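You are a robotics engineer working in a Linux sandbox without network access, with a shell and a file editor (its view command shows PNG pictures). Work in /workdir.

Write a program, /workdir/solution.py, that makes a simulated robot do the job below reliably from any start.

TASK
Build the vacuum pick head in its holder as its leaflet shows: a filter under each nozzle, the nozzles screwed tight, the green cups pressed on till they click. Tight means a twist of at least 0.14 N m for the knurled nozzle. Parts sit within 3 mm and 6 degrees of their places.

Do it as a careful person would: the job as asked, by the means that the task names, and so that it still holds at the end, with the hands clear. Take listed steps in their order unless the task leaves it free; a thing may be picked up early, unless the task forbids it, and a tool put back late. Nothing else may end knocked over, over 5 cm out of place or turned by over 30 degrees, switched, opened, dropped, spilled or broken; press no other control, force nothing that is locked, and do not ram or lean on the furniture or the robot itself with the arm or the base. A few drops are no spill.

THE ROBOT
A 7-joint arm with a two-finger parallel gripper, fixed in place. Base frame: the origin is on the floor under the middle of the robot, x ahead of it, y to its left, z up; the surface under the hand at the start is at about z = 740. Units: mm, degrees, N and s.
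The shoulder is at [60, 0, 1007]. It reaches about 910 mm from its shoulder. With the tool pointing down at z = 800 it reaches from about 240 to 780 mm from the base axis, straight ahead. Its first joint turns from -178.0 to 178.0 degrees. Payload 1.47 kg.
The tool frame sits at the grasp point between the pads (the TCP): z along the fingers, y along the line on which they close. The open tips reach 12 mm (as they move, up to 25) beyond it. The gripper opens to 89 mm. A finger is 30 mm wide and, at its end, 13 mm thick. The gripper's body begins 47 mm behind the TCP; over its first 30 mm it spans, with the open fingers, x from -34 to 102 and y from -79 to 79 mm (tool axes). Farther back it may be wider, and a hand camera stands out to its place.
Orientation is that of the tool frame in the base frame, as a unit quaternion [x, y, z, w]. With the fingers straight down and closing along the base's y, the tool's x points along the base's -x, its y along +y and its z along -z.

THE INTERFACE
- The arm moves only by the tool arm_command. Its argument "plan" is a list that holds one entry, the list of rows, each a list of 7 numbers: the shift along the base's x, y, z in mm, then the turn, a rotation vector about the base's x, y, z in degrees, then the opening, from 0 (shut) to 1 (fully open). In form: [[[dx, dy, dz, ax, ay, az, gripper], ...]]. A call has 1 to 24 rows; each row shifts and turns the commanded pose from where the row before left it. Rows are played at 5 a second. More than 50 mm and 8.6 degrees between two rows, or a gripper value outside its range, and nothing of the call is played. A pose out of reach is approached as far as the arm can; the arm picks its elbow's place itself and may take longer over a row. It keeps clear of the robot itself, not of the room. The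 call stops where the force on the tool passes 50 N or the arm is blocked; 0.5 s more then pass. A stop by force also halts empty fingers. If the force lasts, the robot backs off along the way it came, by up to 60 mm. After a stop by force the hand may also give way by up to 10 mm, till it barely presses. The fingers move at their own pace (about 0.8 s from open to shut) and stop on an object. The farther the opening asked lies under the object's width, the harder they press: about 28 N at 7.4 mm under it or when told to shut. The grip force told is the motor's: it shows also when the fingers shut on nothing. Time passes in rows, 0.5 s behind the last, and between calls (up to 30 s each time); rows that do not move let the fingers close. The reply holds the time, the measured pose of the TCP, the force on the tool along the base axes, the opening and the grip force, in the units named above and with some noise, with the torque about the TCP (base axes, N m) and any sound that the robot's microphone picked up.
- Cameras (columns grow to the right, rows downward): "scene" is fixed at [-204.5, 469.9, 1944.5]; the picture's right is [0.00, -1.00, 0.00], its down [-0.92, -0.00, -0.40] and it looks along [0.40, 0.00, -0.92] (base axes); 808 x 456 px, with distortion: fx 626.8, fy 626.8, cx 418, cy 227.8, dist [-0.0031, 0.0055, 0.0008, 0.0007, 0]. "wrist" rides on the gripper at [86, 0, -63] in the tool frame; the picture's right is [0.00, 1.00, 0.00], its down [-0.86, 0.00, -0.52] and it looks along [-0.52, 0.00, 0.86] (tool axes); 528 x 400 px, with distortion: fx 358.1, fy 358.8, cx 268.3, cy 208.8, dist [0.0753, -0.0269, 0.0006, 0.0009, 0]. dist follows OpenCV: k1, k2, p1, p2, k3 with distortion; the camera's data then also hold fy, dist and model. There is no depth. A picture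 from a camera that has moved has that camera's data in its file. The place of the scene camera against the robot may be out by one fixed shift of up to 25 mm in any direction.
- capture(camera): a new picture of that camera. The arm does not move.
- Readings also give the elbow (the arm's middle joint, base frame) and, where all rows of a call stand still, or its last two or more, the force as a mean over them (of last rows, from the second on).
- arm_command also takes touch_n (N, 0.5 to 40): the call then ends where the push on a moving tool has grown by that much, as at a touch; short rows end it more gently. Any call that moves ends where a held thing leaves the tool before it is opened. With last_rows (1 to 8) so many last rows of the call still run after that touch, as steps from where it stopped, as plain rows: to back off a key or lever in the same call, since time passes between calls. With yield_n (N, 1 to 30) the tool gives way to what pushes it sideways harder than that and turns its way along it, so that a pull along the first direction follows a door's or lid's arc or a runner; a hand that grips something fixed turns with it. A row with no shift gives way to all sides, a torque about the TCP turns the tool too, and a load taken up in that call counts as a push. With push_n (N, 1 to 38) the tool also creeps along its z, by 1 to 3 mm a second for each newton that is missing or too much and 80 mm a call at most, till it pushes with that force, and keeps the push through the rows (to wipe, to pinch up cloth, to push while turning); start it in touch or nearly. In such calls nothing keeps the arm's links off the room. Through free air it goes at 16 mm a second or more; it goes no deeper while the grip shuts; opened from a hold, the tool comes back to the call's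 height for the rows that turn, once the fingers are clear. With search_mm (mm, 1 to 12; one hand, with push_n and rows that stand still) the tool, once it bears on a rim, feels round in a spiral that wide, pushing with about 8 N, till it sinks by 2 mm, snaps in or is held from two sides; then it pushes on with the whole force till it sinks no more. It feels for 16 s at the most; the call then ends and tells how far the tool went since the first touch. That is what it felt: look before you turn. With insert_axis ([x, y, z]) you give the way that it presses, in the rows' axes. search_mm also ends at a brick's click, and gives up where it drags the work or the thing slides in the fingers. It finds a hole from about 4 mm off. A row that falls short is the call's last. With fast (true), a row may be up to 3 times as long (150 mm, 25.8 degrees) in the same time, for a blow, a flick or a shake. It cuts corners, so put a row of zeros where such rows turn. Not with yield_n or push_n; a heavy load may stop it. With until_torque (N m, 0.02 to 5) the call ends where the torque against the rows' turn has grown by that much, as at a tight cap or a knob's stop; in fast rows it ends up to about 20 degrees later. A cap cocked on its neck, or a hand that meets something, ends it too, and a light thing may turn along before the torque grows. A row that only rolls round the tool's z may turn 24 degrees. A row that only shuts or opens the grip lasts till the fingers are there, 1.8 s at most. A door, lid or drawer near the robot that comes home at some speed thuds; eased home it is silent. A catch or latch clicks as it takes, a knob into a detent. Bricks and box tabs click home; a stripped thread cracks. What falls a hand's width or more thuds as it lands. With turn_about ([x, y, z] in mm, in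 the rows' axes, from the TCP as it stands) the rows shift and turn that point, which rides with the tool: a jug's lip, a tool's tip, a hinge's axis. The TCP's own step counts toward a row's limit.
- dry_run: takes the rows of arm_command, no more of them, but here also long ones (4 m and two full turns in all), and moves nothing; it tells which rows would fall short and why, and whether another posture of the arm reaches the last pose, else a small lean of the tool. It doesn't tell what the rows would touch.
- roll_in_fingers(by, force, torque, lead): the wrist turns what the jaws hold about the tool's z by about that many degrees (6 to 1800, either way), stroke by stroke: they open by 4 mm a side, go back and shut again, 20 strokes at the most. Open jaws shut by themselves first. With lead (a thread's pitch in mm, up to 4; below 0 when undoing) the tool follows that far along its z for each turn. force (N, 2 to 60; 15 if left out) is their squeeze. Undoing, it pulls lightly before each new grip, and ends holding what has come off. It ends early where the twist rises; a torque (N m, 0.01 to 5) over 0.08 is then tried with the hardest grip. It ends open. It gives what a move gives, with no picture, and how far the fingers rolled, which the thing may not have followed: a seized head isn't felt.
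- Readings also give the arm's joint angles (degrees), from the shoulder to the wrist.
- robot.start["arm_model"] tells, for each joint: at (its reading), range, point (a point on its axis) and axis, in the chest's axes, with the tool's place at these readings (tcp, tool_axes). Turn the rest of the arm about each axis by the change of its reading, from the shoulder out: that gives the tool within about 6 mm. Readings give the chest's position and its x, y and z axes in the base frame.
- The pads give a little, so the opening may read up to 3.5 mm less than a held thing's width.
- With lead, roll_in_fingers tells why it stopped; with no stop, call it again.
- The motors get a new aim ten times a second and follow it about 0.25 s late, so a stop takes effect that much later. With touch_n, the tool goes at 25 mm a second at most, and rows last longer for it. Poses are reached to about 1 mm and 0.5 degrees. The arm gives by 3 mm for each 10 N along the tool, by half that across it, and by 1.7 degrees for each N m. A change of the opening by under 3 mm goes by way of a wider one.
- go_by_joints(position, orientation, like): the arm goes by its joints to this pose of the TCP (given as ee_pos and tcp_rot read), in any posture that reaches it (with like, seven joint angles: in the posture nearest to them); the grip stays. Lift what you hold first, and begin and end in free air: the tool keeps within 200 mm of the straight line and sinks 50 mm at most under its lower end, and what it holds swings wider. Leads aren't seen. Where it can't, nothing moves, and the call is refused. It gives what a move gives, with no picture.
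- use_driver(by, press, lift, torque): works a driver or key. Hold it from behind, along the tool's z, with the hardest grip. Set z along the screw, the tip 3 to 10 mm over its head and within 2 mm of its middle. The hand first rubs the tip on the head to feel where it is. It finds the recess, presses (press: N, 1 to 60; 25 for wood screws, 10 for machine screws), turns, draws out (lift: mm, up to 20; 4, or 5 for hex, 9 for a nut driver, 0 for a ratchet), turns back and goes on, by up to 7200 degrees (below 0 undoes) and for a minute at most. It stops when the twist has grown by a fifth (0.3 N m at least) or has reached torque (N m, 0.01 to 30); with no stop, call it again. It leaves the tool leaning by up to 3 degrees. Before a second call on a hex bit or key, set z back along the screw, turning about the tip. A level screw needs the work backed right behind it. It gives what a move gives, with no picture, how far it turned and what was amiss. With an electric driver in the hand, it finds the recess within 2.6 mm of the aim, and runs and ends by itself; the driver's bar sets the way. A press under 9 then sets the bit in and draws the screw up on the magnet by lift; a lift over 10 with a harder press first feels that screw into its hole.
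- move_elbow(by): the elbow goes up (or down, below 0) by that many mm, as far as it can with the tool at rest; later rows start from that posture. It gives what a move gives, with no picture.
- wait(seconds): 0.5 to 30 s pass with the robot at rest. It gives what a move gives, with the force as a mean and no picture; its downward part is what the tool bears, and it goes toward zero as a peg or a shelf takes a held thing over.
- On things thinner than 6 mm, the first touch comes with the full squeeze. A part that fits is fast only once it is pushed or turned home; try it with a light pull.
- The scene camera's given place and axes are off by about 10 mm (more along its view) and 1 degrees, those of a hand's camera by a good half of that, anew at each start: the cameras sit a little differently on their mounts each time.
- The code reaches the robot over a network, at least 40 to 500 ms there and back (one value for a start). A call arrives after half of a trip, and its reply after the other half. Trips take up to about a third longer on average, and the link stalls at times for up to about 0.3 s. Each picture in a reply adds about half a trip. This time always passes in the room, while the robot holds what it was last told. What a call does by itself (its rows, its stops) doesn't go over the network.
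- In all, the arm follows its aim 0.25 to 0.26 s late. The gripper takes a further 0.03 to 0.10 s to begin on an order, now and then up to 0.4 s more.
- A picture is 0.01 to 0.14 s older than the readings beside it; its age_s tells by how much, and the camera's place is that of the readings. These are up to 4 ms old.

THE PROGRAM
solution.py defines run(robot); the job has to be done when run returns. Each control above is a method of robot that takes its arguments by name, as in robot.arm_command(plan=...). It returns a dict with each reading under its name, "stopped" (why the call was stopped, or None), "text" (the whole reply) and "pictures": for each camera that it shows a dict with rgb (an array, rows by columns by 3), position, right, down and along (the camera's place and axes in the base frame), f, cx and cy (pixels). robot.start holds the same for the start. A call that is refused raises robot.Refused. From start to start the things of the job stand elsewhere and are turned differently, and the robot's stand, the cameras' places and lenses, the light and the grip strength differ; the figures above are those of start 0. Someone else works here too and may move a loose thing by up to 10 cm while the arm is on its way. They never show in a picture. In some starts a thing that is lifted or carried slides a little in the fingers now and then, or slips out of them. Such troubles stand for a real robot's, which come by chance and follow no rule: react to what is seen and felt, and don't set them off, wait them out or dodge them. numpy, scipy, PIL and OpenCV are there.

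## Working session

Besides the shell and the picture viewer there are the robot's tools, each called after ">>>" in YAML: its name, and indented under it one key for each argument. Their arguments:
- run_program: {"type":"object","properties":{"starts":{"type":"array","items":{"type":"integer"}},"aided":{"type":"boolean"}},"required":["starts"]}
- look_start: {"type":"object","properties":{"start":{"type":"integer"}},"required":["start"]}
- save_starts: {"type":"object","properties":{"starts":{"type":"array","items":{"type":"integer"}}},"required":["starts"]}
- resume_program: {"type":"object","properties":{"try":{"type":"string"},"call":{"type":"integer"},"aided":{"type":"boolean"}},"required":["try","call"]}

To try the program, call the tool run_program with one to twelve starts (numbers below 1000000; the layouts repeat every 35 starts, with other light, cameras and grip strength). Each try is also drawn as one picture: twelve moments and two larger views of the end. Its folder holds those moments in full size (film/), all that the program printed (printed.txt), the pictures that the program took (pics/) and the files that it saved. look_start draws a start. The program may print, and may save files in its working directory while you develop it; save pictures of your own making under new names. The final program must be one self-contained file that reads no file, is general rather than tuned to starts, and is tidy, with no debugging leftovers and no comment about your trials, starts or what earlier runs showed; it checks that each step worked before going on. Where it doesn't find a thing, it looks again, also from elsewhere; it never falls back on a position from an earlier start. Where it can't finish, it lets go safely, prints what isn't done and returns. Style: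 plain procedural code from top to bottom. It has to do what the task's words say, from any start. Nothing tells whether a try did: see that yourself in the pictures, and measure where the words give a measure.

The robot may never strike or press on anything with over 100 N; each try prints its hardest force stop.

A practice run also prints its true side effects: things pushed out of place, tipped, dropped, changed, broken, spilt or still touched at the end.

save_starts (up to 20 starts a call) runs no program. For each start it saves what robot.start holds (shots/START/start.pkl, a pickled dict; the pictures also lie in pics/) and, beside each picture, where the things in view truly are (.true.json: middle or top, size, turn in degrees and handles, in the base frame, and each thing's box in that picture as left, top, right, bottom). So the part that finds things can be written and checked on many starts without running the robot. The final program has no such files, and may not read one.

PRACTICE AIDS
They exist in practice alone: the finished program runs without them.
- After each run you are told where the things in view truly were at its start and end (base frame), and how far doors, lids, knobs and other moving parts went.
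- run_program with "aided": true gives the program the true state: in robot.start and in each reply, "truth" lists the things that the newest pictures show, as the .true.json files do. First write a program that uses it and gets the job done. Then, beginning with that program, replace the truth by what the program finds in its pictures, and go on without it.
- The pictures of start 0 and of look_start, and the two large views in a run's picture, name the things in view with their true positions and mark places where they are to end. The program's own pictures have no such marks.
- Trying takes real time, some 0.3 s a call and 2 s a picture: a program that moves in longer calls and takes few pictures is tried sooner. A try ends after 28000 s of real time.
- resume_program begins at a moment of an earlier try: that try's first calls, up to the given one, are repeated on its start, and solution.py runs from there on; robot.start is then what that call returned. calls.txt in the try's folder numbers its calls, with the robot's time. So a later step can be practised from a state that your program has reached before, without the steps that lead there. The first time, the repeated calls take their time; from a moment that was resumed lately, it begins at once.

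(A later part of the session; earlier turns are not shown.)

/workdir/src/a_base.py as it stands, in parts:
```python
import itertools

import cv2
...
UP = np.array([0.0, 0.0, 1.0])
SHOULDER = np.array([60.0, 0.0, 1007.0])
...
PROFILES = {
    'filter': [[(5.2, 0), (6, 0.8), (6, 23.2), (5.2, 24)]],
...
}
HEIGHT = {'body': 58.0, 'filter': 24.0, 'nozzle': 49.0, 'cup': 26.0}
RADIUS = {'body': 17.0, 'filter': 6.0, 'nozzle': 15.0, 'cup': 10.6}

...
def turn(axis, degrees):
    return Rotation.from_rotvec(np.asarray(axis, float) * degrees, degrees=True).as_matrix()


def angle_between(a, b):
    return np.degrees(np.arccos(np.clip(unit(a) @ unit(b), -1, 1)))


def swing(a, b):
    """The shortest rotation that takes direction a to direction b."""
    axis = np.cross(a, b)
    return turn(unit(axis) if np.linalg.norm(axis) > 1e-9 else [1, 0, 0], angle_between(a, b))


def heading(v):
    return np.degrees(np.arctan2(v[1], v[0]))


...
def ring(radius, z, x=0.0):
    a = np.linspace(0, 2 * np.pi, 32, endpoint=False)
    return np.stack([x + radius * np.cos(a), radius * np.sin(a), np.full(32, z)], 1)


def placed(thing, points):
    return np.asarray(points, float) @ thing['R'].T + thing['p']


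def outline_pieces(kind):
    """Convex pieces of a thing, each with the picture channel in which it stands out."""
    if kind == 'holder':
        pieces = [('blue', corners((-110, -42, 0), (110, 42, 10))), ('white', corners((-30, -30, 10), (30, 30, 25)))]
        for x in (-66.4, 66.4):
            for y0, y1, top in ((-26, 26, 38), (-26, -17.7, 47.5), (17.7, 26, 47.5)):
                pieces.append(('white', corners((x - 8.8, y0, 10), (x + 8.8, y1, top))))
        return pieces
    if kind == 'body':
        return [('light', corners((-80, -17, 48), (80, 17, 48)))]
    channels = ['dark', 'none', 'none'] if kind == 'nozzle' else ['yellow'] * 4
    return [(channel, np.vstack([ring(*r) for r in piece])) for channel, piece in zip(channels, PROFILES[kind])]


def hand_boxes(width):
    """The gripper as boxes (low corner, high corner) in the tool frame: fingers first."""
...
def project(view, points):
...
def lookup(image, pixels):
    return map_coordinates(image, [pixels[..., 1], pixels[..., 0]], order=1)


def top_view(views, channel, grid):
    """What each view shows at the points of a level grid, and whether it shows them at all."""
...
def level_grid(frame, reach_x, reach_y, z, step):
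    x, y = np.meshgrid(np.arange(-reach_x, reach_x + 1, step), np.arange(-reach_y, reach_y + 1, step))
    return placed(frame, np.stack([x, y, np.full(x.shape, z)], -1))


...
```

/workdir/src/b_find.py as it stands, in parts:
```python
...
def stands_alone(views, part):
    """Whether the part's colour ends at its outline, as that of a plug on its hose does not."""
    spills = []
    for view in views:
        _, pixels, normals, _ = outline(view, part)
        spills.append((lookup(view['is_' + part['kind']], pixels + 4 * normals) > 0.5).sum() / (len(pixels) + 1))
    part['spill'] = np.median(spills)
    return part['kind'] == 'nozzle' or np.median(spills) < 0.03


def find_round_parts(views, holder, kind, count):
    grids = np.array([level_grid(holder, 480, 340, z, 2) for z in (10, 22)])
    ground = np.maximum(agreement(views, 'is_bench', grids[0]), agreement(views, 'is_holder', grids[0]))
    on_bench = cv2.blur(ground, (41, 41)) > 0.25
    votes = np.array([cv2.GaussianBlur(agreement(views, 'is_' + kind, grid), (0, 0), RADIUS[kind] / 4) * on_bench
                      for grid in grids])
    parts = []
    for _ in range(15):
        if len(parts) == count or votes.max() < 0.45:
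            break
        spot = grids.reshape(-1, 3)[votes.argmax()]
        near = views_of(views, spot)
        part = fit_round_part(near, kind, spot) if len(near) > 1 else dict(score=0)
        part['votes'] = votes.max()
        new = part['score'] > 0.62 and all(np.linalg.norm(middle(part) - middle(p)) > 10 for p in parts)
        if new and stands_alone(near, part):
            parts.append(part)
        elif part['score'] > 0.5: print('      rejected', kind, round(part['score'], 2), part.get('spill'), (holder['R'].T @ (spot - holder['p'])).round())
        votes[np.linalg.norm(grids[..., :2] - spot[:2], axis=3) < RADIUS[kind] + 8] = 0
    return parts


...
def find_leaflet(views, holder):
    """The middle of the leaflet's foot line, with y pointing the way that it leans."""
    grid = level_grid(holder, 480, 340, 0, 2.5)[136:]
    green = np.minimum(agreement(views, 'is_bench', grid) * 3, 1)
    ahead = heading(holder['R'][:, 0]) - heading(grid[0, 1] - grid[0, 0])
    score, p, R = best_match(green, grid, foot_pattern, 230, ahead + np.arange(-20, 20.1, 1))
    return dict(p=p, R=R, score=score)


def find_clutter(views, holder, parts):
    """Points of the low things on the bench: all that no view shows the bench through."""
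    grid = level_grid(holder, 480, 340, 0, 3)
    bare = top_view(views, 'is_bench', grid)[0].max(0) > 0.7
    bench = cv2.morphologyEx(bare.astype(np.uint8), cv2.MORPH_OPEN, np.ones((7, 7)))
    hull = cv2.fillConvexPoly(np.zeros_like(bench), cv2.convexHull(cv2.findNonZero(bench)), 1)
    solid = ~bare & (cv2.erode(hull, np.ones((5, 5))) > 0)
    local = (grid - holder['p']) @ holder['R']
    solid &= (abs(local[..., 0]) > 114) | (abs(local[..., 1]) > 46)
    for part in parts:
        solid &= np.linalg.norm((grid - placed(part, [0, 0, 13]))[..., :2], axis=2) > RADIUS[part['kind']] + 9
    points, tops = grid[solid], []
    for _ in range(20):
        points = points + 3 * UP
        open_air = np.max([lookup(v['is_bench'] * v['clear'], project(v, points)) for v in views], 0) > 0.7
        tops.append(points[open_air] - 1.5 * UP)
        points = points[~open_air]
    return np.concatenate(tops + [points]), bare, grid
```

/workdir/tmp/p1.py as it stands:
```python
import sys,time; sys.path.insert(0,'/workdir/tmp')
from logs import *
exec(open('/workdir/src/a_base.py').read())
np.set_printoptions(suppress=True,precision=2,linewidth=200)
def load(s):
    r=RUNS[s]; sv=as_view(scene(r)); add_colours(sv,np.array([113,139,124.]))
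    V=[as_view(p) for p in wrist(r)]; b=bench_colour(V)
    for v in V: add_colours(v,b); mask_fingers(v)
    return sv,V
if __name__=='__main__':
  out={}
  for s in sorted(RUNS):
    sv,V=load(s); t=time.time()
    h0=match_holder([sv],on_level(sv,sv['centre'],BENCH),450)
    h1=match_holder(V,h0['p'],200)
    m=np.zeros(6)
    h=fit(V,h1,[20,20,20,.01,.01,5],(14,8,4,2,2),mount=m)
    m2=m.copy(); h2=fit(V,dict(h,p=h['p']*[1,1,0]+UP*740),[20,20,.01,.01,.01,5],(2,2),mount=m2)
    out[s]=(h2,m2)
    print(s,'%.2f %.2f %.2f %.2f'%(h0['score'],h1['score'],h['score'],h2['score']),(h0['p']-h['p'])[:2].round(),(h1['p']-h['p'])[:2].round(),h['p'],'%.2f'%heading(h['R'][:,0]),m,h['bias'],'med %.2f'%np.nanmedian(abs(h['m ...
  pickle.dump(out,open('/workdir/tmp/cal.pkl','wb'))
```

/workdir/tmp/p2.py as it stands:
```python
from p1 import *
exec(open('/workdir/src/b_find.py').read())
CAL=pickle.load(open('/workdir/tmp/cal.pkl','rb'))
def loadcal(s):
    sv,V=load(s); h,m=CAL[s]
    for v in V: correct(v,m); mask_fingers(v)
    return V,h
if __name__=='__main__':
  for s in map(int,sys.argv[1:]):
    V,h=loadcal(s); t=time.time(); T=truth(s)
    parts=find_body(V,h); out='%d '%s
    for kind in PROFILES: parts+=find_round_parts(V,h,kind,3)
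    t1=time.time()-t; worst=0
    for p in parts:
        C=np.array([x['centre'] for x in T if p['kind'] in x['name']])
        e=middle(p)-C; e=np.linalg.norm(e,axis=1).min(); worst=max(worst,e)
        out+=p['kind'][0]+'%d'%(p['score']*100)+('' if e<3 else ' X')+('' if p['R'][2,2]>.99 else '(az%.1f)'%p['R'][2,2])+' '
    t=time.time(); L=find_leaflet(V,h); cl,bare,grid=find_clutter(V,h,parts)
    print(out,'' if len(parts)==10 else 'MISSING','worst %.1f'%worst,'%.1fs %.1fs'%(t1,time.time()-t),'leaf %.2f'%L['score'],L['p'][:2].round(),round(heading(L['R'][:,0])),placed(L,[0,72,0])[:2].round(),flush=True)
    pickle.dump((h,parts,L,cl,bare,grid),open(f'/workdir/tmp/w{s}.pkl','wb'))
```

View /workdir/tmp/a.png

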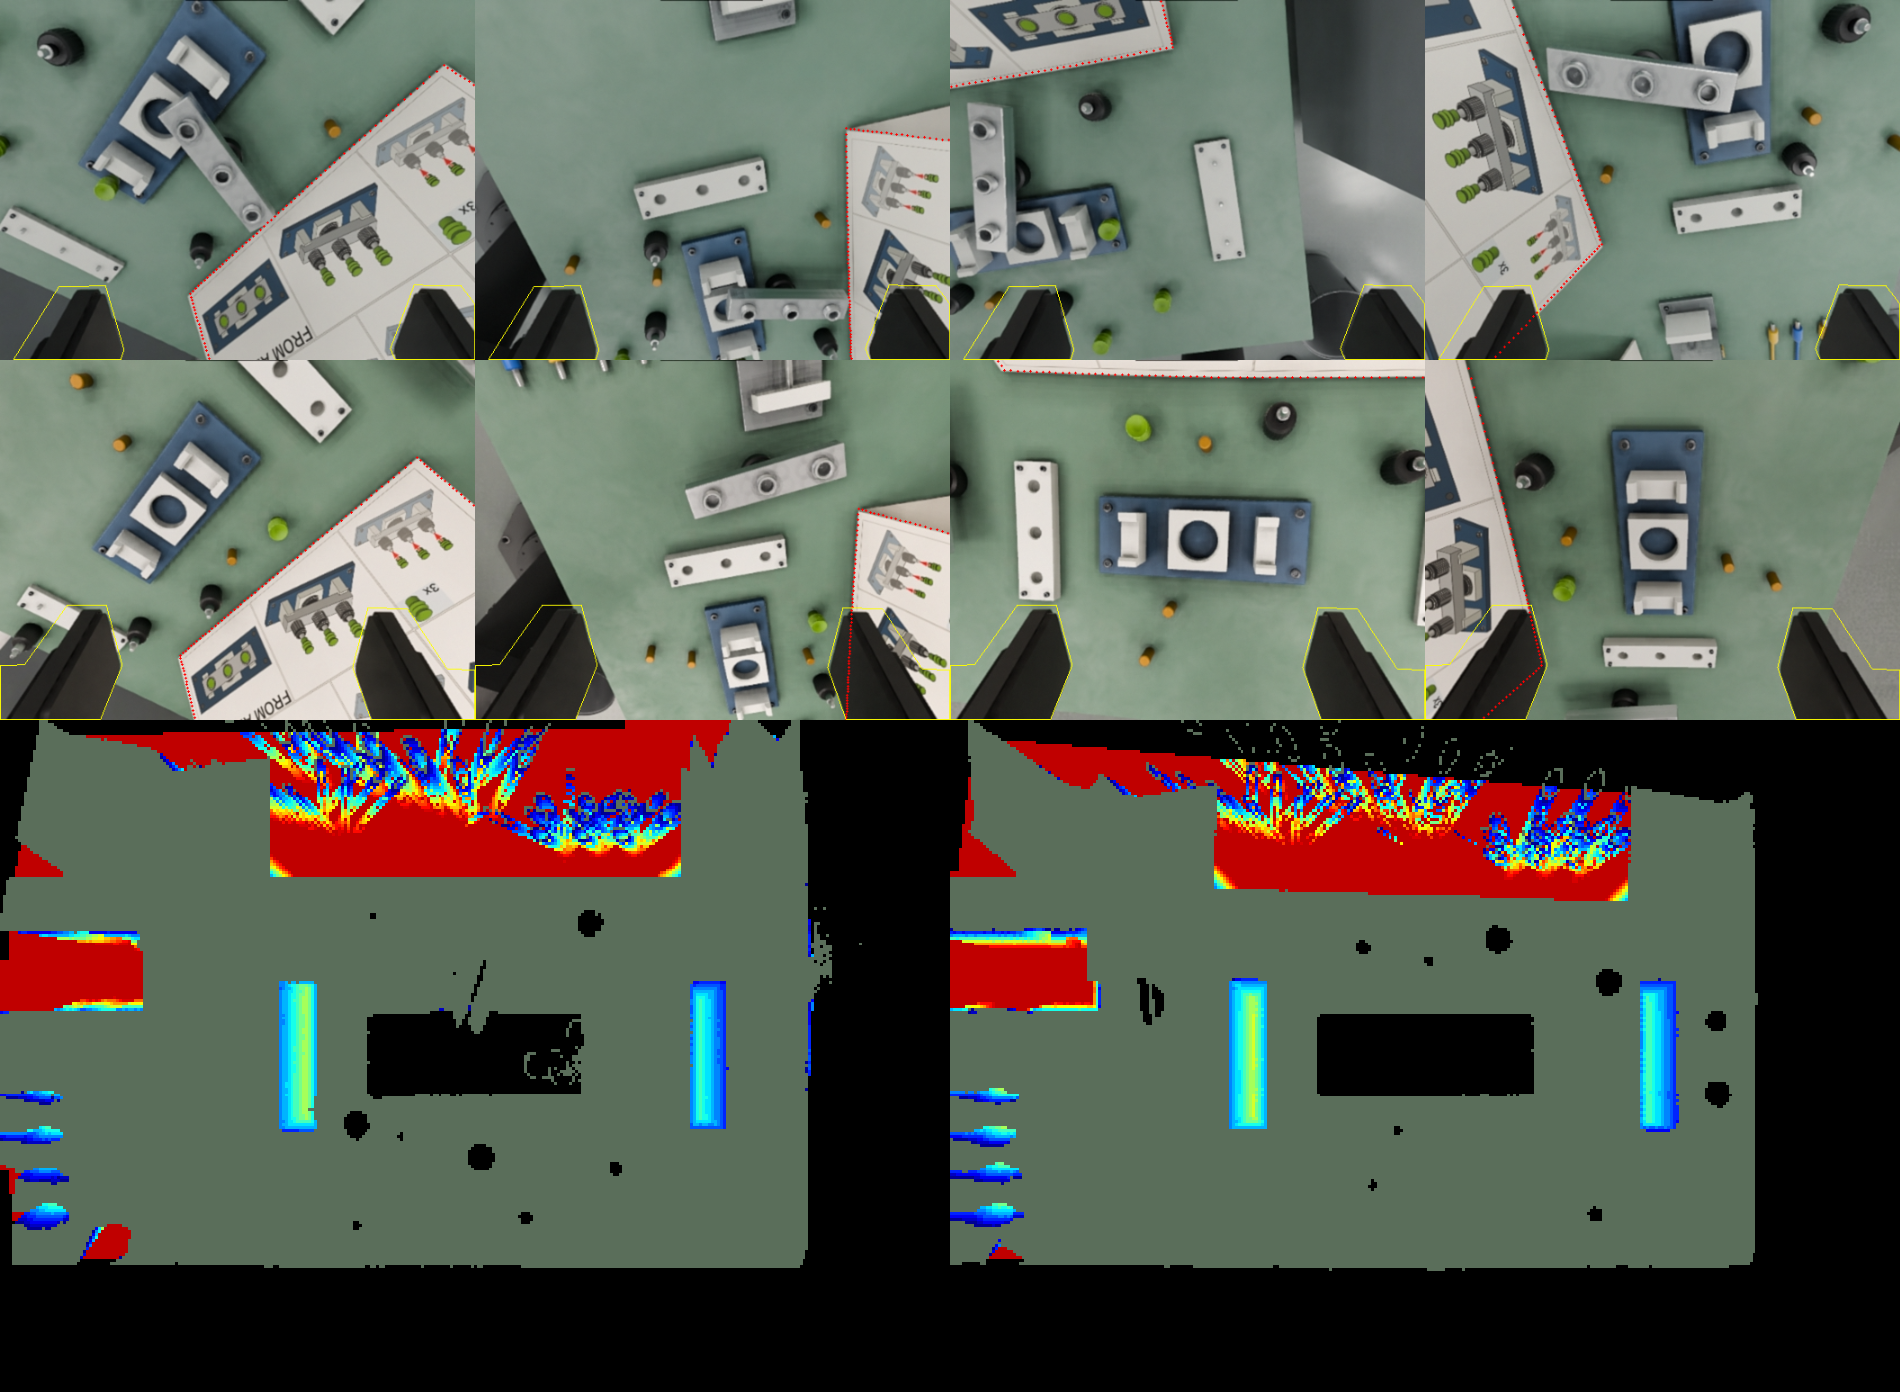

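```bash
cd /workdir; python3 - <<'E'
s=open('src/b_find.py').read()
s=s.replace("    part['spill'] = np.median(spills)\n","").replace("        part['votes'] = votes.max()\n","")
s=s.replace("new = part['score'] > 0.62 and","new = part['score'] > (0.82 if kind == 'filter' else 0.62) and")
s=s.replace("""        elif part['score'] > 0.5: print('      rejected', kind, round(part['score'], 2), part.get('spill'), (holder['R'].T @ (spot - holder['p'])).round())
""","")
a=s.index("def find_clutter")
s=s[:a]+'''def find_clutter(views, holder, leaflet, parts):
    """The top points of the low fixtures, found as all that no view shows the bench through, and the bare bench."""
    grid = level_grid(holder, 480, 340, 0, 3)
    bare = (top_view(views, 'is_bench', grid)[0].max(0) > 0.7).astype(np.uint8)
    wide = cv2.morphologyEx(bare, cv2.MORPH_OPEN, np.ones((7, 7)))
    bench = cv2.fillConvexPoly(np.zeros_like(bare), cv2.convexHull(cv2.findNonZero(wide)), 1)
    for part in parts:
        bare[np.linalg.norm((grid - placed(part, [0, 0, 13]))[..., :2], axis=2) < RADIUS[part['kind']] + 9] = 1
    on_holder = (abs((grid - holder['p']) @ holder['R'])[..., :2] < [114, 46]).all(2)
    on_leaflet = (abs((grid - leaflet['p']) @ leaflet['R'] - [0, 145, 0])[..., :2] < [216, 150]).all(2)
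    points, tops = grid[(bare == 0) & (cv2.erode(bench, np.ones((5, 5))) > 0) & ~on_holder & ~on_leaflet], []
    for _ in range(24):
        points = points + 3 * UP
        open_air = np.max([lookup(v['is_bench'] * v['clear'], project(v, points)) for v in views], 0) > 0.7
        tops.append(points[open_air] - 1.5 * UP)
        points = points[~open_air]
    roomy = cv2.erode(bare * ~on_leaflet, cv2.getStructuringElement(cv2.MORPH_ELLIPSE, (25, 25)), borderValue=0)
    return np.concatenate(tops + [points]), grid[::3, ::3][roomy[::3, ::3] > 0]
'''
open('src/b_find.py','w').write(s)
s=open('src/a_base.py').read()
s=s.replace("import itertools\n","import functools\nimport itertools\n")
s=s.replace("def outline_pieces","@functools.cache\ndef outline_pieces")
open('src/a_base.py','w').write(s)
E
cat > src/c_plan.py <<'E'


# ---------------------------------------------------------------- planning

def tool_axes(yaw, along=-UP):
    """The axes of a tool that points along a direction while its camera looks toward yaw."""
    return swing(-UP, along) @ turn(UP, yaw) @ np.diag([-1.0, 1.0, -1.0])


def wrist_turn(p, R):
    """About the angle of the last joint in a pose of the tool."""
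    yaw = heading(-swing(R[:, 2], -UP) @ R[:, 0])
    return (heading(p - SHOULDER) - yaw) % 360 - 180


def stretch(p, R):
    """The distance from the shoulder to the wrist joint in a pose of the tool."""
    d = p - 247 * R[:, 2] - SHOULDER
    along = d @ R[:, 2]
    return np.hypot(along, np.sqrt(d @ d - along ** 2) - 76)


def between(start, end, step):
    """Poses from one pose to another, a row apart, turning the way that the last joint allows."""
    (p0, R0), (p1, R1) = start, end
    yaw0, yaw1 = (heading(p - SHOULDER) - 180 - wrist_turn(p, R) for p, R in (start, end))
    spin = abs(yaw1 - yaw0) + angle_between(R0[:, 2], R1[:, 2])
    count = int(max(np.linalg.norm(p1 - p0) / step, spin / 7.5)) + 1
    return [(p0 + s * (p1 - p0), tool_axes(yaw0 + s * (yaw1 - yaw0), R0[:, 2] + s * (R1[:, 2] - R0[:, 2])))
            for s in np.arange(1, count + 1) / count]


def box_surface(low, high, step=4.0):
    axes = [np.linspace(a, b, int((b - a) / step) + 2) for a, b in zip(low, high)]
    points = np.stack(np.meshgrid(*axes), -1).reshape(-1, 3)
    return points[(points[:, :2] == low[:2]).any(1) | (points == high).any(1)]


@functools.cache
def surface(kind):
    """Points on the surface of a thing, in its own frame."""
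    if kind == 'holder':
        return np.vstack([box_surface(cloud.min(0), cloud.max(0)) for _, cloud in outline_pieces(kind)])
    if kind == 'leaflet':
        face = [(x, 145 * s - 4, 265 * s) for x in np.linspace(-214, 214, 54) for s in np.linspace(0, 1, 40)]
        sides = [(x, y, z) for x in (-214, 214) for y in range(0, 190, 8) for z in range(0, 266, 8) if z < 1.83 * y]
        return np.array(face + sides)
    if kind == 'body':
        bosses = [ring(9.75, z, x) for x in BOSSES for z in (52, 55, 58)]
        return np.vstack([box_surface((-80, -17, 28), (80, 17, 48)), *bosses, *(ring(20, z) for z in range(0, 28, 4))])
    radii, heights = np.concatenate(PROFILES[kind]).T
    return np.vstack([ring(np.interp(z, heights, radii), z)[::2] for z in np.linspace(0, HEIGHT[kind], 14)])


def obstacles(w, but=None):
    things = [w['holder'], w['leaflet']] + [part for part in w['loose'] + w['built'] if part is not but]
    return np.vstack([w['clutter']] + [placed(thing, surface(thing['kind'])) for thing in things])


def clearance(w, points, p, R, boxes):
    """The least distance of boxes that ride on the tool from the bench and from some points."""
    low, high = boxes[:, 0], boxes[:, 1]
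    height = p[2] + np.minimum(low * R[2], high * R[2]).sum(1).min() - w['holder']['p'][2]
    local = (points - p) @ R
    local = local[((local > low.min(0) - 15) & (local < high.max(0) + 15)).all(1)]
    for a, b in zip(low, high):
        gap = np.maximum(a - local, local - b)
        gap = gap[gap.max(1) < 15]
        height = min(height, np.linalg.norm(np.maximum(gap, 0), axis=1).min(initial=15))
    return height


@functools.cache
def holds(kind):
    """The ways for a part to sit between the pads: a cost, and the part's pose in the tool frame."""
    contact, wanted, least = {'filter': (np.arange(1, 24), 8, 5), 'nozzle': (np.arange(2, 23), 12, 8),
                              'cup': (np.array([12, 18, 25.5]), 13, 6), 'body': (np.arange(29, 48), 16, 10)}[kind]
    shifts = range(-28, 29, 7) if kind == 'body' else range(-16, 17, 2)
    found = []
    for tilt in (0, -10, 10, -20, 20) if kind == 'body' else range(-170, 171, 10):
        R = turn([0, 1, 0], 180 - tilt)
        for x, z in itertools.product(shifts, range(9, 36, 2)):
            p = np.array([x, 0, z]) - R[:, 2] * contact.mean()
            line = p + np.outer(contact, R[:, 2])
            on_pad = ((abs(line[:, 0]) < 14) | (kind == 'body')) & (line[:, 2] < 23.5)
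            if on_pad.any() and np.ptp(contact[on_pad]) >= least:
                cost = 0.5 * abs(wanted - np.ptp(contact[on_pad])) + 0.3 * abs(line[on_pad, 0].mean())
                found.append((cost + 0.2 * min(abs(tilt), 50), dict(kind=kind, p=p, R=R)))
    return sorted(found, key=lambda entry: entry[0])


def alike(part):
    """All the poses that a part's symmetry makes the same as its own, as arrays of places and axes."""
    spins = np.array([turn(UP, a) for a in range(0, 360, 180 if part['kind'] == 'body' else 10)])
    ends = [(part['p'], part['R'])]
    if part['kind'] == 'filter':
        ends.append((placed(part, HEIGHT['filter'] * UP), part['R'] @ turn([1, 0, 0], 180)))
    return np.repeat([p for p, _ in ends], len(spins), 0), np.concatenate([R @ spins for _, R in ends])


def best_tool_pose(w, points, poses, hold, limit):
    """The cheapest pose of the tool, under a limit, that has a part with this hold in one of its poses."""
    boxes = hand_boxes(2 * RADIUS[hold['kind']] + GAP)
    boxes[:, 0, 2] -= HOVER
    axes = poses[1] @ hold['R'].T
    places = poses[0] - axes @ hold['p']
    leans = np.degrees(np.arccos(np.clip(-axes[:, 2, 2], -1, 1)))
    options = []
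    for p, R in zip(places[leans < 61], axes[leans < 61]):
        reach = max(stretch(p, R), stretch(p - HOVER * R[:, 2], R), stretch(p + 50 * UP, R))
        if reach < 644 and abs(wrist_turn(p, R)) < 155:
            options.append((abs(wrist_turn(p, R)) / 100 + max(reach - 625, 0) / 3, p, R))
    best = (limit, None)
    for cost, p, R in sorted(options, key=lambda option: option[0]):
        if cost < best[0]:
            room = clearance(w, points, p, R, boxes)
            cost += 40 / max(room, 0.1) - 40 / 15
            if room > 1.5 and cost < best[0]:
                best = (cost, (p, R))
    return best


def plan_move(w, part, goal, but=None):
    """A hold with which the part can be both picked up and put down at the goal, with both tool poses."""
    points = obstacles(w, but or part)
    near = [points[(np.linalg.norm((points - end['p'])[:, :2], axis=1) < 160) | (points[:, 2] > end['p'][2] + 80)]
            for end in (part, goal)]
    starts, ends = alike(part), alike(goal)
    best = None
    for cost, hold in holds(part['kind']):
        limit = (best['cost'] - 1 if best else 70) - cost
        if limit < 0:
            break
        pick_cost, pick = best_tool_pose(w, near[0], starts, hold, limit)
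        if pick:
            put_cost, put = best_tool_pose(w, near[1], ends, hold, limit - pick_cost)
            if put:
                best = dict(cost=cost + pick_cost + put_cost, hold=hold, pick=pick, put=put, goal=goal)
    return best
E
python3 - <<'E'
s=open('/workdir/src/a_base.py').read()
s=s.replace("RADIUS = {","BOSSES = (0.0, -56.0, 56.0)\nGAP = 10.0\nHOVER = 55.0\nRADIUS = {")
open('/workdir/src/a_base.py','w').write(s)
s=open('/workdir/src/b_find.py').read()
s=s.replace("return dict(p=p, R=R, score=score)","return dict(kind='leaflet', p=p, R=R, score=score)")
open('/workdir/src/b_find.py','w').write(s)
s=open('/workdir/tmp/p2.py').read()
s=s.replace("cl,bare,grid=find_clutter(V,h,parts)","cl,spots=find_clutter(V,h,L,parts)").replace("(h,parts,L,cl,bare,grid)","(h,parts,L,cl,spots)")
open('/workdir/tmp/p2.py','w').write(s)
E
cd tmp; export OMP_NUM_THREADS=1; (python3 p2.py 0 1 2 3 4 5 6 7 8 9 10 11 12 13 14 15 > o1.txt 2>&1 &  python3 p2.py 16 17 18 19 20 21 22 23 24 26 27 31 32 33 47 > o2.txt 2>&1; wait); grep -E "X|MISS|rror" o1.txt o2.txt
cat > p6.py <<'E'
from p2 import *
exec(open('/workdir/src/c_plan.py').read())
SEAT={'filter':48+3,'nozzle':52.3,'cup':87.5}
def world(s):
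    h,parts,L,cl,spots=pickle.load(open(f'/workdir/tmp/w{s}.pkl','rb'))
    return dict(holder=h,leaflet=L,clutter=cl,spots=spots,loose=parts,built=[])
def desc(w,m):
    if not m: return 'NONE'
    hold=m['hold']; tilt=round(np.degrees(np.arctan2(hold['R'][0,2],-hold['R'][2,2])))
    return 'c%.0f t%d x%.0f z%.0f'%(m['cost'],tilt,hold['p'][0],hold['p'][2]-25)
if __name__=='__main__':
  for s in map(int,sys.argv[1:]):
    w=world(s); h=w['holder']; out='%d'%s; t=time.time()
    for kind in('body','filter','nozzle','cup'):
        for k,part in enumerate([p for p in w['loose'] if p['kind']==kind]):
            goal=dict(kind=kind,R=h['R'],p=placed(h,[BOSSES[k],0,10+(0 if kind=='body' else SEAT[kind])]))
            m=plan_move(w,part,goal); out+=' |'+kind[0]+' '+desc(w,m)
            w['loose']=[p for p in w['loose'] if p is not part]; w['built'].append(goal)
    print(out,'%.1fs'%(time.time()-t),flush=True)
E
timeout 500 python3 p6.py 0 9 10 11 27
```

```text
0 |b c2 t0 x-0 z28 |f c6 t10 x-4 z16 |f c4 t0 x-0 z14 |f c4 t0 x-0 z14 |n c4 t0 x-0 z8 |n c3 t0 x-0 z8 |n c4 t0 x-0 z8 |c c3 t0 x-0 z8 |c c3 t0 x-0 z8 |c c8 t-10 x3 z8 46.9s
9 |b c2 t0 x-0 z28 |f c7 t10 x-4 z14 |f c15 t30 x-10 z12 |f c4 t0 x-0 z14 |n c3 t0 x-0 z8 |n c3 t0 x-0 z8 |n c4 t0 x-0 z8 |c c6 t10 x-3 z10 |c c3 t0 x-0 z8 |c c3 t0 x-0 z8 21.6s
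10 |b c12 t0 x-0 z28 |f c5 t0 x-0 z14 |f c4 t0 x-0 z14 |f c4 t0 x-0 z14 |n c3 t0 x-0 z8 |n c4 t0 x-0 z8 |n c3 t0 x-0 z8 |c c3 t0 x-0 z8 |c NONE |c c3 t0 x-0 z8 69.1s
11 |b c2 t0 x-0 z28 |f c4 t0 x-0 z14 |f c7 t10 x-4 z14 |f c4 t0 x-0 z14 |n c4 t0 x-0 z8 |n c3 t0 x-0 z8 |n c13 t30 x-10 z10 |c c6 t10 x-5 z10 |c c3 t0 x-0 z8 |c c10 t-10 x-5 z10 59.8s
27 |b c17 t-10 x14 z33 |f c4 t0 x-0 z14 |f c4 t0 x-0 z14 |f c4 t0 x-0 z14 |n c3 t0 x-0 z8 |n c4 t0 x-0 z8 |n c3 t0 x-0 z8 |c c3 t0 x-0 z8 |c c34 t-60 x2 z3 |c c3 t0 x-0 z8 58.9s
```

```bash
cd /workdir; ls; ls src tmp; wc src/*.py; cat src/a_base.py
```

```text
lib0.py
pics
runs
shots
solution.py
src
start0
tmp
src:
a_base.py
b_find.py
c_plan.py
dev_survey.py

tmp:
a.png
b.png
c.png
c1.py
c2.py
c3.py
c4.py
cal.pkl
cal0.npy
cal1.npy
g1.py
g2.py
geo.py
h1.py
holders.pkl
logs.py
m.py
o1.txt
o2.txt
p1.py
p2.py
p3.py
p4.py
p5.py
p6.py
s1.png
s2.png
s3.png
s4.png
s5.png
sheet.py
st.py
t2.py
w0.pkl
w1.pkl
w1.png
w10.pkl
w11.pkl
w12.pkl
w13.pkl
w14.pkl
w15.pkl
w16.pkl
w17.pkl
w18.pkl
w19.pkl
w2.pkl
w20.pkl
w21.pkl
w22.pkl
w23.pkl
w24.pkl
w26.pkl
w27.pkl
w3.pkl
w31.pkl
w32.pkl
w33.pkl
w4.pkl
w47.pkl
w5.pkl
w6.pkl
w7.pkl
w8.pkl
w9.pkl
  294  1815 13452 src/a_base.py
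  116   780  5589 src/b_find.py
  139  1008  6765 src/c_plan.py
   26   135  1375 src/dev_survey.py
  575  3738 27181 total
import functools
import itertools

import cv2
import numpy as np
from scipy.ndimage import map_coordinates
from scipy.spatial.transform import Rotation

UP = np.array([0.0, 0.0, 1.0])
SHOULDER = np.array([60.0, 0.0, 1007.0])
BENCH = 740.0
CAMERA = np.array([86.0, 0.0, -63.0])
CAMERA_AXES = np.array([[0.0, 1.0, 0.0], [-0.8558, 0.0, -0.5173], [-0.5173, 0.0, 0.8558]])

# The round parts as convex pieces, each a list of (radius, height above the bottom).
PROFILES = {
    'filter': [[(5.2, 0), (6, 0.8), (6, 23.2), (5.2, 24)]],
    'nozzle': [[(14, 0), (14.7, 1.5), (14.7, 22), (12, 29)], [(5.5, 29), (5.5, 40)], [(3.2, 40), (3.2, 49)]],
    'cup': [[(7.7, 0), (7.7, 9)], [(7.7, 9), (11, 12), (8, 15)], [(8, 15), (11, 18), (8, 21)],
            [(8, 21), (10.7, 25.5), (10.7, 26)]],
}
HEIGHT = {'body': 58.0, 'filter': 24.0, 'nozzle': 49.0, 'cup': 26.0}
BOSSES = (0.0, -56.0, 56.0)
GAP = 10.0
HOVER = 55.0
RADIUS = {'body': 17.0, 'filter': 6.0, 'nozzle': 15.0, 'cup': 10.6}


# ---------------------------------------------------------------- geometry

def unit(v):
    return v / (np.linalg.norm(v) + 1e-12)


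def turn(axis, degrees):
    return Rotation.from_rotvec(np.asarray(axis, float) * degrees, degrees=True).as_matrix()


def angle_between(a, b):
    return np.degrees(np.arccos(np.clip(unit(a) @ unit(b), -1, 1)))


def swing(a, b):
    """The shortest rotation that takes direction a to direction b."""
    axis = np.cross(a, b)
    return turn(unit(axis) if np.linalg.norm(axis) > 1e-9 else [1, 0, 0], angle_between(a, b))


def heading(v):
    return np.degrees(np.arctan2(v[1], v[0]))


def corners(low, high):
    return np.array(list(itertools.product(*zip(low, high))), float)


def ring(radius, z, x=0.0):
    a = np.linspace(0, 2 * np.pi, 32, endpoint=False)
    return np.stack([x + radius * np.cos(a), radius * np.sin(a), np.full(32, z)], 1)


def placed(thing, points):
    return np.asarray(points, float) @ thing['R'].T + thing['p']


@functools.cache
def outline_pieces(kind):
    """Convex pieces of a thing, each with the picture channel in which it stands out."""
    if kind == 'holder':
        pieces = [('blue', corners((-110, -42, 0), (110, 42, 10))), ('white', corners((-30, -30, 10), (30, 30, 25)))]
        for x in (-66.4, 66.4):
            for y0, y1, top in ((-26, 26, 38), (-26, -17.7, 47.5), (17.7, 26, 47.5)):
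                pieces.append(('white', corners((x - 8.8, y0, 10), (x + 8.8, y1, top))))
        return pieces
    if kind == 'body':
        return [('light', corners((-80, -17, 48), (80, 17, 48)))]
    channels = ['dark', 'none', 'none'] if kind == 'nozzle' else ['yellow'] * 4
    return [(channel, np.vstack([ring(*r) for r in piece])) for channel, piece in zip(channels, PROFILES[kind])]


def hand_boxes(width):
    """The gripper as boxes (low corner, high corner) in the tool frame: fingers first."""
    half, tip = width / 2, np.interp(width, [33, 44, 62, 89], [25, 23.8, 20, 12.4])
    boxes = [((-15, half, -12), (15, half + 13, tip)), ((-15, -half - 13, -12), (15, -half, tip)),
             ((-15, half, -47), (15, half + 24, tip - 24)), ((-15, -half - 24, -47), (15, -half, tip - 24)),
             ((-15, -half - 45, -90), (15, half + 45, -35)), ((-34, -52, -150), (34, 52, -47)),
             ((0, -18, -110), (104, 18, -47)), ((-68, -20, -125), (0, 20, -68)), ((-55, -55, -300), (55, 55, -150))]
    return np.array(boxes, float)


# ---------------------------------------------------------------- pictures

def as_view(picture, width=89.0):
    """A picture with its camera, and the colour channels in which the things are told apart."""
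    u, _, vt = np.linalg.svd(np.array([picture['right'], picture['down'], picture['along']], float))
    view = dict(given=(np.array(picture['position'], float), u @ vt), width=width,
                f=np.array([picture['f'], picture.get('fy', picture['f'])]),
                centre=np.array([picture['cx'], picture['cy']]),
                dist=np.array(picture.get('dist', np.zeros(5)), float), rgb=picture['rgb'])
    view['place'], view['axes'] = view['given']
    view['R'] = view['axes'].T @ CAMERA_AXES
    view['p'] = view['place'] - view['R'] @ CAMERA
    return view


def bench_colour(views):
    rgb = np.concatenate([v['rgb'][::4, ::4].reshape(-1, 3) for v in views]).astype(float)
    r, g, b = rgb.T
    return np.median(rgb[(g > 1.06 * r) & (g > b) & (b > 0.6 * g) & (g > 50)], 0)


def add_colours(view, bench):
    """Balances the picture on the bench's colour and adds the channels and colour masks."""
    rgb = cv2.GaussianBlur((view['rgb'] * ([113, 139, 124] / bench)).astype(np.float32), (0, 0), 0.7)
    r, g, b = cv2.split(rgb)
    total = r + g + b + 30

    def above(x, level, span):
        return np.clip(0.5 + (x - level) / span, 0, 1)

    yellowish = above((np.maximum(r, g) - b) / total, 0.16, 0.06)
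    reddish = above((r - g) / total, 0.0, 0.03)
    view.update(blue=b - g, white=r - b, light=r, dark=-g, yellow=0.6 * np.maximum(r, g) - b,
                is_holder=above((b - r) / total, 0.09, 0.08) * above((b - g) / total, 0.03, 0.04),
                is_bench=above((2 * g - r - b) / total, 0.06, 0.03) * (1 - yellowish) * above(g, 45, 10),
                is_grey=above(-abs(2 * g - r - b) / total, -0.05, 0.03) * above(r, 105, 30),
                is_filter=yellowish * reddish, is_cup=yellowish * (1 - reddish),
                is_nozzle=above(-rgb.max(2), -68, 24) * (1 - yellowish) * above((r - b) / total, -0.09, 0.04))


def correct(view, mount):
    """Moves the camera by the mount's error: a shift and a turn in the camera's own axes."""
    place, axes = view['given']
    view['place'], view['axes'] = place + mount[:3] @ axes, turn(mount[3:], 1) @ axes


def project(view, points):
    q = (points - view['place']) @ view['axes'].T
    depth = np.maximum(q[..., 2], 1.0)
    x, y = np.clip(q[..., 0] / depth, -1.2, 1.2), np.clip(q[..., 1] / depth, -1.2, 1.2)
    k1, k2, p1, p2, k3 = view['dist']
    r = x * x + y * y
    s = 1 + r * (k1 + r * (k2 + r * k3))
    return np.stack([x * s + 2 * p1 * x * y + p2 * (r + 2 * x * x),
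                     y * s + p1 * (r + 2 * y * y) + 2 * p2 * x * y], -1) * view['f'] + view['centre']


def silhouette(view, clouds):
    mask = np.zeros(view['rgb'].shape[:2], np.uint8)
    for cloud in clouds:
        cv2.fillConvexPoly(mask, cv2.convexHull(np.round(project(view, cloud) * 16).astype(np.int32)), 1, shift=4)
    return mask


def mask_fingers(view):
    boxes = hand_boxes(view['width'])[:4]
    view['clear'] = 1.0 - silhouette(view, [placed(view, corners(*box)) for box in boxes]).astype(np.float32)


def lookup(image, pixels):
    return map_coordinates(image, [pixels[..., 1], pixels[..., 0]], order=1)


def top_view(views, channel, grid):
    """What each view shows at the points of a level grid, and whether it shows them at all."""
    values, seen = [], []
    for view in views:
        pixels = project(view, grid).astype(np.float32)
        clear = view.get('clear', np.ones(view['rgb'].shape[:2], np.float32))
        seen.append(cv2.remap(clear, pixels, None, cv2.INTER_LINEAR))
        values.append(cv2.remap(view[channel], pixels, None, cv2.INTER_LINEAR) * seen[-1])
    return np.array(values), np.array(seen)


def level_grid(frame, reach_x, reach_y, z, step):
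    x, y = np.meshgrid(np.arange(-reach_x, reach_x + 1, step), np.arange(-reach_y, reach_y + 1, step))
    return placed(frame, np.stack([x, y, np.full(x.shape, z)], -1))


def best_match(image, grid, pattern, reach, yaws):
    """Slides and turns a pattern over a top view. Gives the score, the place and the axes."""
    step = np.linalg.norm(grid[0, 1] - grid[0, 0])
    x, y = np.meshgrid(*[np.arange(-(reach // step), reach // step + 1) * step] * 2)
    best = (-np.inf, None, None)
    for yaw in yaws:
        c, s = np.cos(np.radians(yaw)), np.sin(np.radians(yaw))
        kernel = sum(weight * area / area.sum() for weight, area in pattern(x * c + y * s, y * c - x * s))
        score = cv2.filter2D(image.astype(np.float32), -1, kernel.astype(np.float32), borderType=cv2.BORDER_CONSTANT)
        if score.max() > best[0]:
            best = (score.max(), grid.reshape(-1, 3)[score.argmax()], turn(UP, yaw + heading(grid[0, 1] - grid[0, 0])))
    return best


def outline(view, thing):
    """Points of a thing's outline in a view: in its own frame, as pixels, their normals and channels."""
    pieces = outline_pieces(thing['kind'])
    hulls = []
    for _, cloud in pieces:
        pixels = project(view, placed(thing, cloud))
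        order = cv2.convexHull(pixels.astype(np.float32), returnPoints=False)[:, 0]
        order = np.append(order, order[0])
        edges = np.diff(pixels[order], axis=0)
        lengths = np.linalg.norm(edges, axis=1) + 1e-9
        hulls.append((cloud[order], pixels[order][:-1], edges[:, ::-1] * [1, -1] / lengths[:, None], lengths))
    points, normals, channels = [], [], []
    for k, (cloud, _, outward, lengths) in enumerate(hulls):
        ends = np.append(0, np.cumsum(lengths))
        marks = np.arange(0.5, ends[-1], 1.5 if thing['kind'] in PROFILES else 5.0)
        edge = np.searchsorted(ends, marks) - 1
        here = cloud[edge] + (cloud[edge + 1] - cloud[edge]) * ((marks - ends[edge]) / lengths[edge])[:, None]
        beyond = project(view, placed(thing, here)) + outward[edge] * 0.7
        keep = (lookup(view['clear'], beyond) > 0.99) & (pieces[k][0] != 'none')
        for j, (_, pixels, sides, _) in enumerate(hulls):
            if j > k or j < k and pieces[j][0] == pieces[k][0]:
                keep &= (beyond @ sides.T - (pixels * sides).sum(1)).max(1) > 0
        points.append(here[keep])
        normals.append(outward[edge][keep])
        channels += [pieces[k][0]] * keep.sum()
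    points = np.concatenate(points)
    return points, project(view, placed(thing, points)), np.concatenate(normals), np.array(channels)


def find_edges(view, thing, reach):
    """Looks across the expected outline for the real one. Offsets are nan where there is none."""
    points, pixels, normals, channels = outline(view, thing)
    steps = np.arange(-reach - 1.5, reach + 1.6, 0.5)
    across = np.zeros((len(points), len(steps)))
    for name in set(channels):
        rows = channels == name
        across[rows] = lookup(view[name], pixels[rows, None] + steps[:, None] * normals[rows, None])
    fall = across[:, :-4] - across[:, 4:]
    k = fall.argmax(1).clip(1, fall.shape[1] - 2)
    a, b, c = (fall[np.arange(len(k)), k + j] for j in (-1, 0, 1))
    offsets = steps[2:-2][k] + 0.25 * (a - c) / np.minimum(a - 2 * b + c, -1e-6)
    offsets[(b < 8) | (a > b) | (c > b)] = np.nan
    return points, pixels, normals, offsets, channels


def fit(views, thing, freedom, reaches=(6, 3, 2), axes=np.eye(3), mount=None):
    """Fits a thing's pose to its outlines in the views, and with it the camera's mount if that is given.

    freedom is how far the pose may be off: three shifts and three turns along the given axes.
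    The score is the share of the outline that the pictures bear out.
    """
    def moved(x):
        if mount is not None:
            mount[:] = x[8:]
            for view in views:
                correct(view, mount)
        return dict(thing, p=thing['p'] + axes @ x[:3], R=turn(axes @ x[3:6], 1) @ thing['R'])

    def misses(x):
        now = moved(x)
        return np.concatenate([((project(view, placed(now, points)) - pixels) * normals).sum(1) - offsets
                               + x[6 + (channels == 'white')]
                               for view, (points, pixels, normals, offsets, channels) in zip(views, edges)])

    stiffness = np.diag(np.array([*freedom, 0.5, 0.5] + ([] if mount is None else [10, 10, 10, 1, 1, 1])) ** -2.0)
    x = np.append(np.zeros(8), [] if mount is None else mount)
    for reach in reaches:
        edges = [find_edges(view, moved(x), reach) for view in views]
        miss = misses(x)
        found, step = np.isfinite(miss), np.zeros(len(x))
        slope = np.array([misses(x + nudge) - miss for nudge in np.eye(len(x)) * 0.01])[:, found] / 0.01
        for _ in range(10):
            weighted = slope / ((reach / 4) ** 2 + (miss[found] + step @ slope) ** 2)
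            step = -np.linalg.solve(weighted @ slope.T + stiffness, weighted @ miss[found] + stiffness @ x)
        x = x + step
    miss = misses(x)
    return dict(moved(x), score=(abs(miss) < 1).sum() / max(len(miss), 20), bias=x[6:8], miss=miss)


# ---------------------------------------------------------------- finding the things

def holder_pattern(x, y):
    x, y = abs(x), abs(y)
    plate = (x < 110) & (y < 42)
    white = (x < 30) & (y < 30) & (np.hypot(x, y) > 21) | (abs(x - 66) < 9) & (y < 26)
    return [(1, plate & ~white), (-0.5, white), (-1, (x < 125) & (y < 57) & ~plate)]


def match_holder(views, around, reach):
    """The holder's rough pose, with its y pointing away from the robot."""
    grid = level_grid(dict(p=around, R=np.eye(3)), reach, reach, 10, 3)
    blue, seen = top_view(views, 'is_holder', grid)
    score, p, R = best_match(blue.sum(0) / (seen.sum(0) + 0.1), grid, holder_pattern, 140, range(0, 180, 3))
    if R[:, 1] @ (p - SHOULDER) < 0:
        R = turn(UP, 180) @ R
    return dict(kind='holder', p=p - 10 * UP, R=R, score=score)


def on_level(view, pixel, z):
    d = np.append((np.array(pixel) - view['centre']) / view['f'], 1) @ view['axes']
    return view['place'] + d * (z - view['place'][2]) / d[2]
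```

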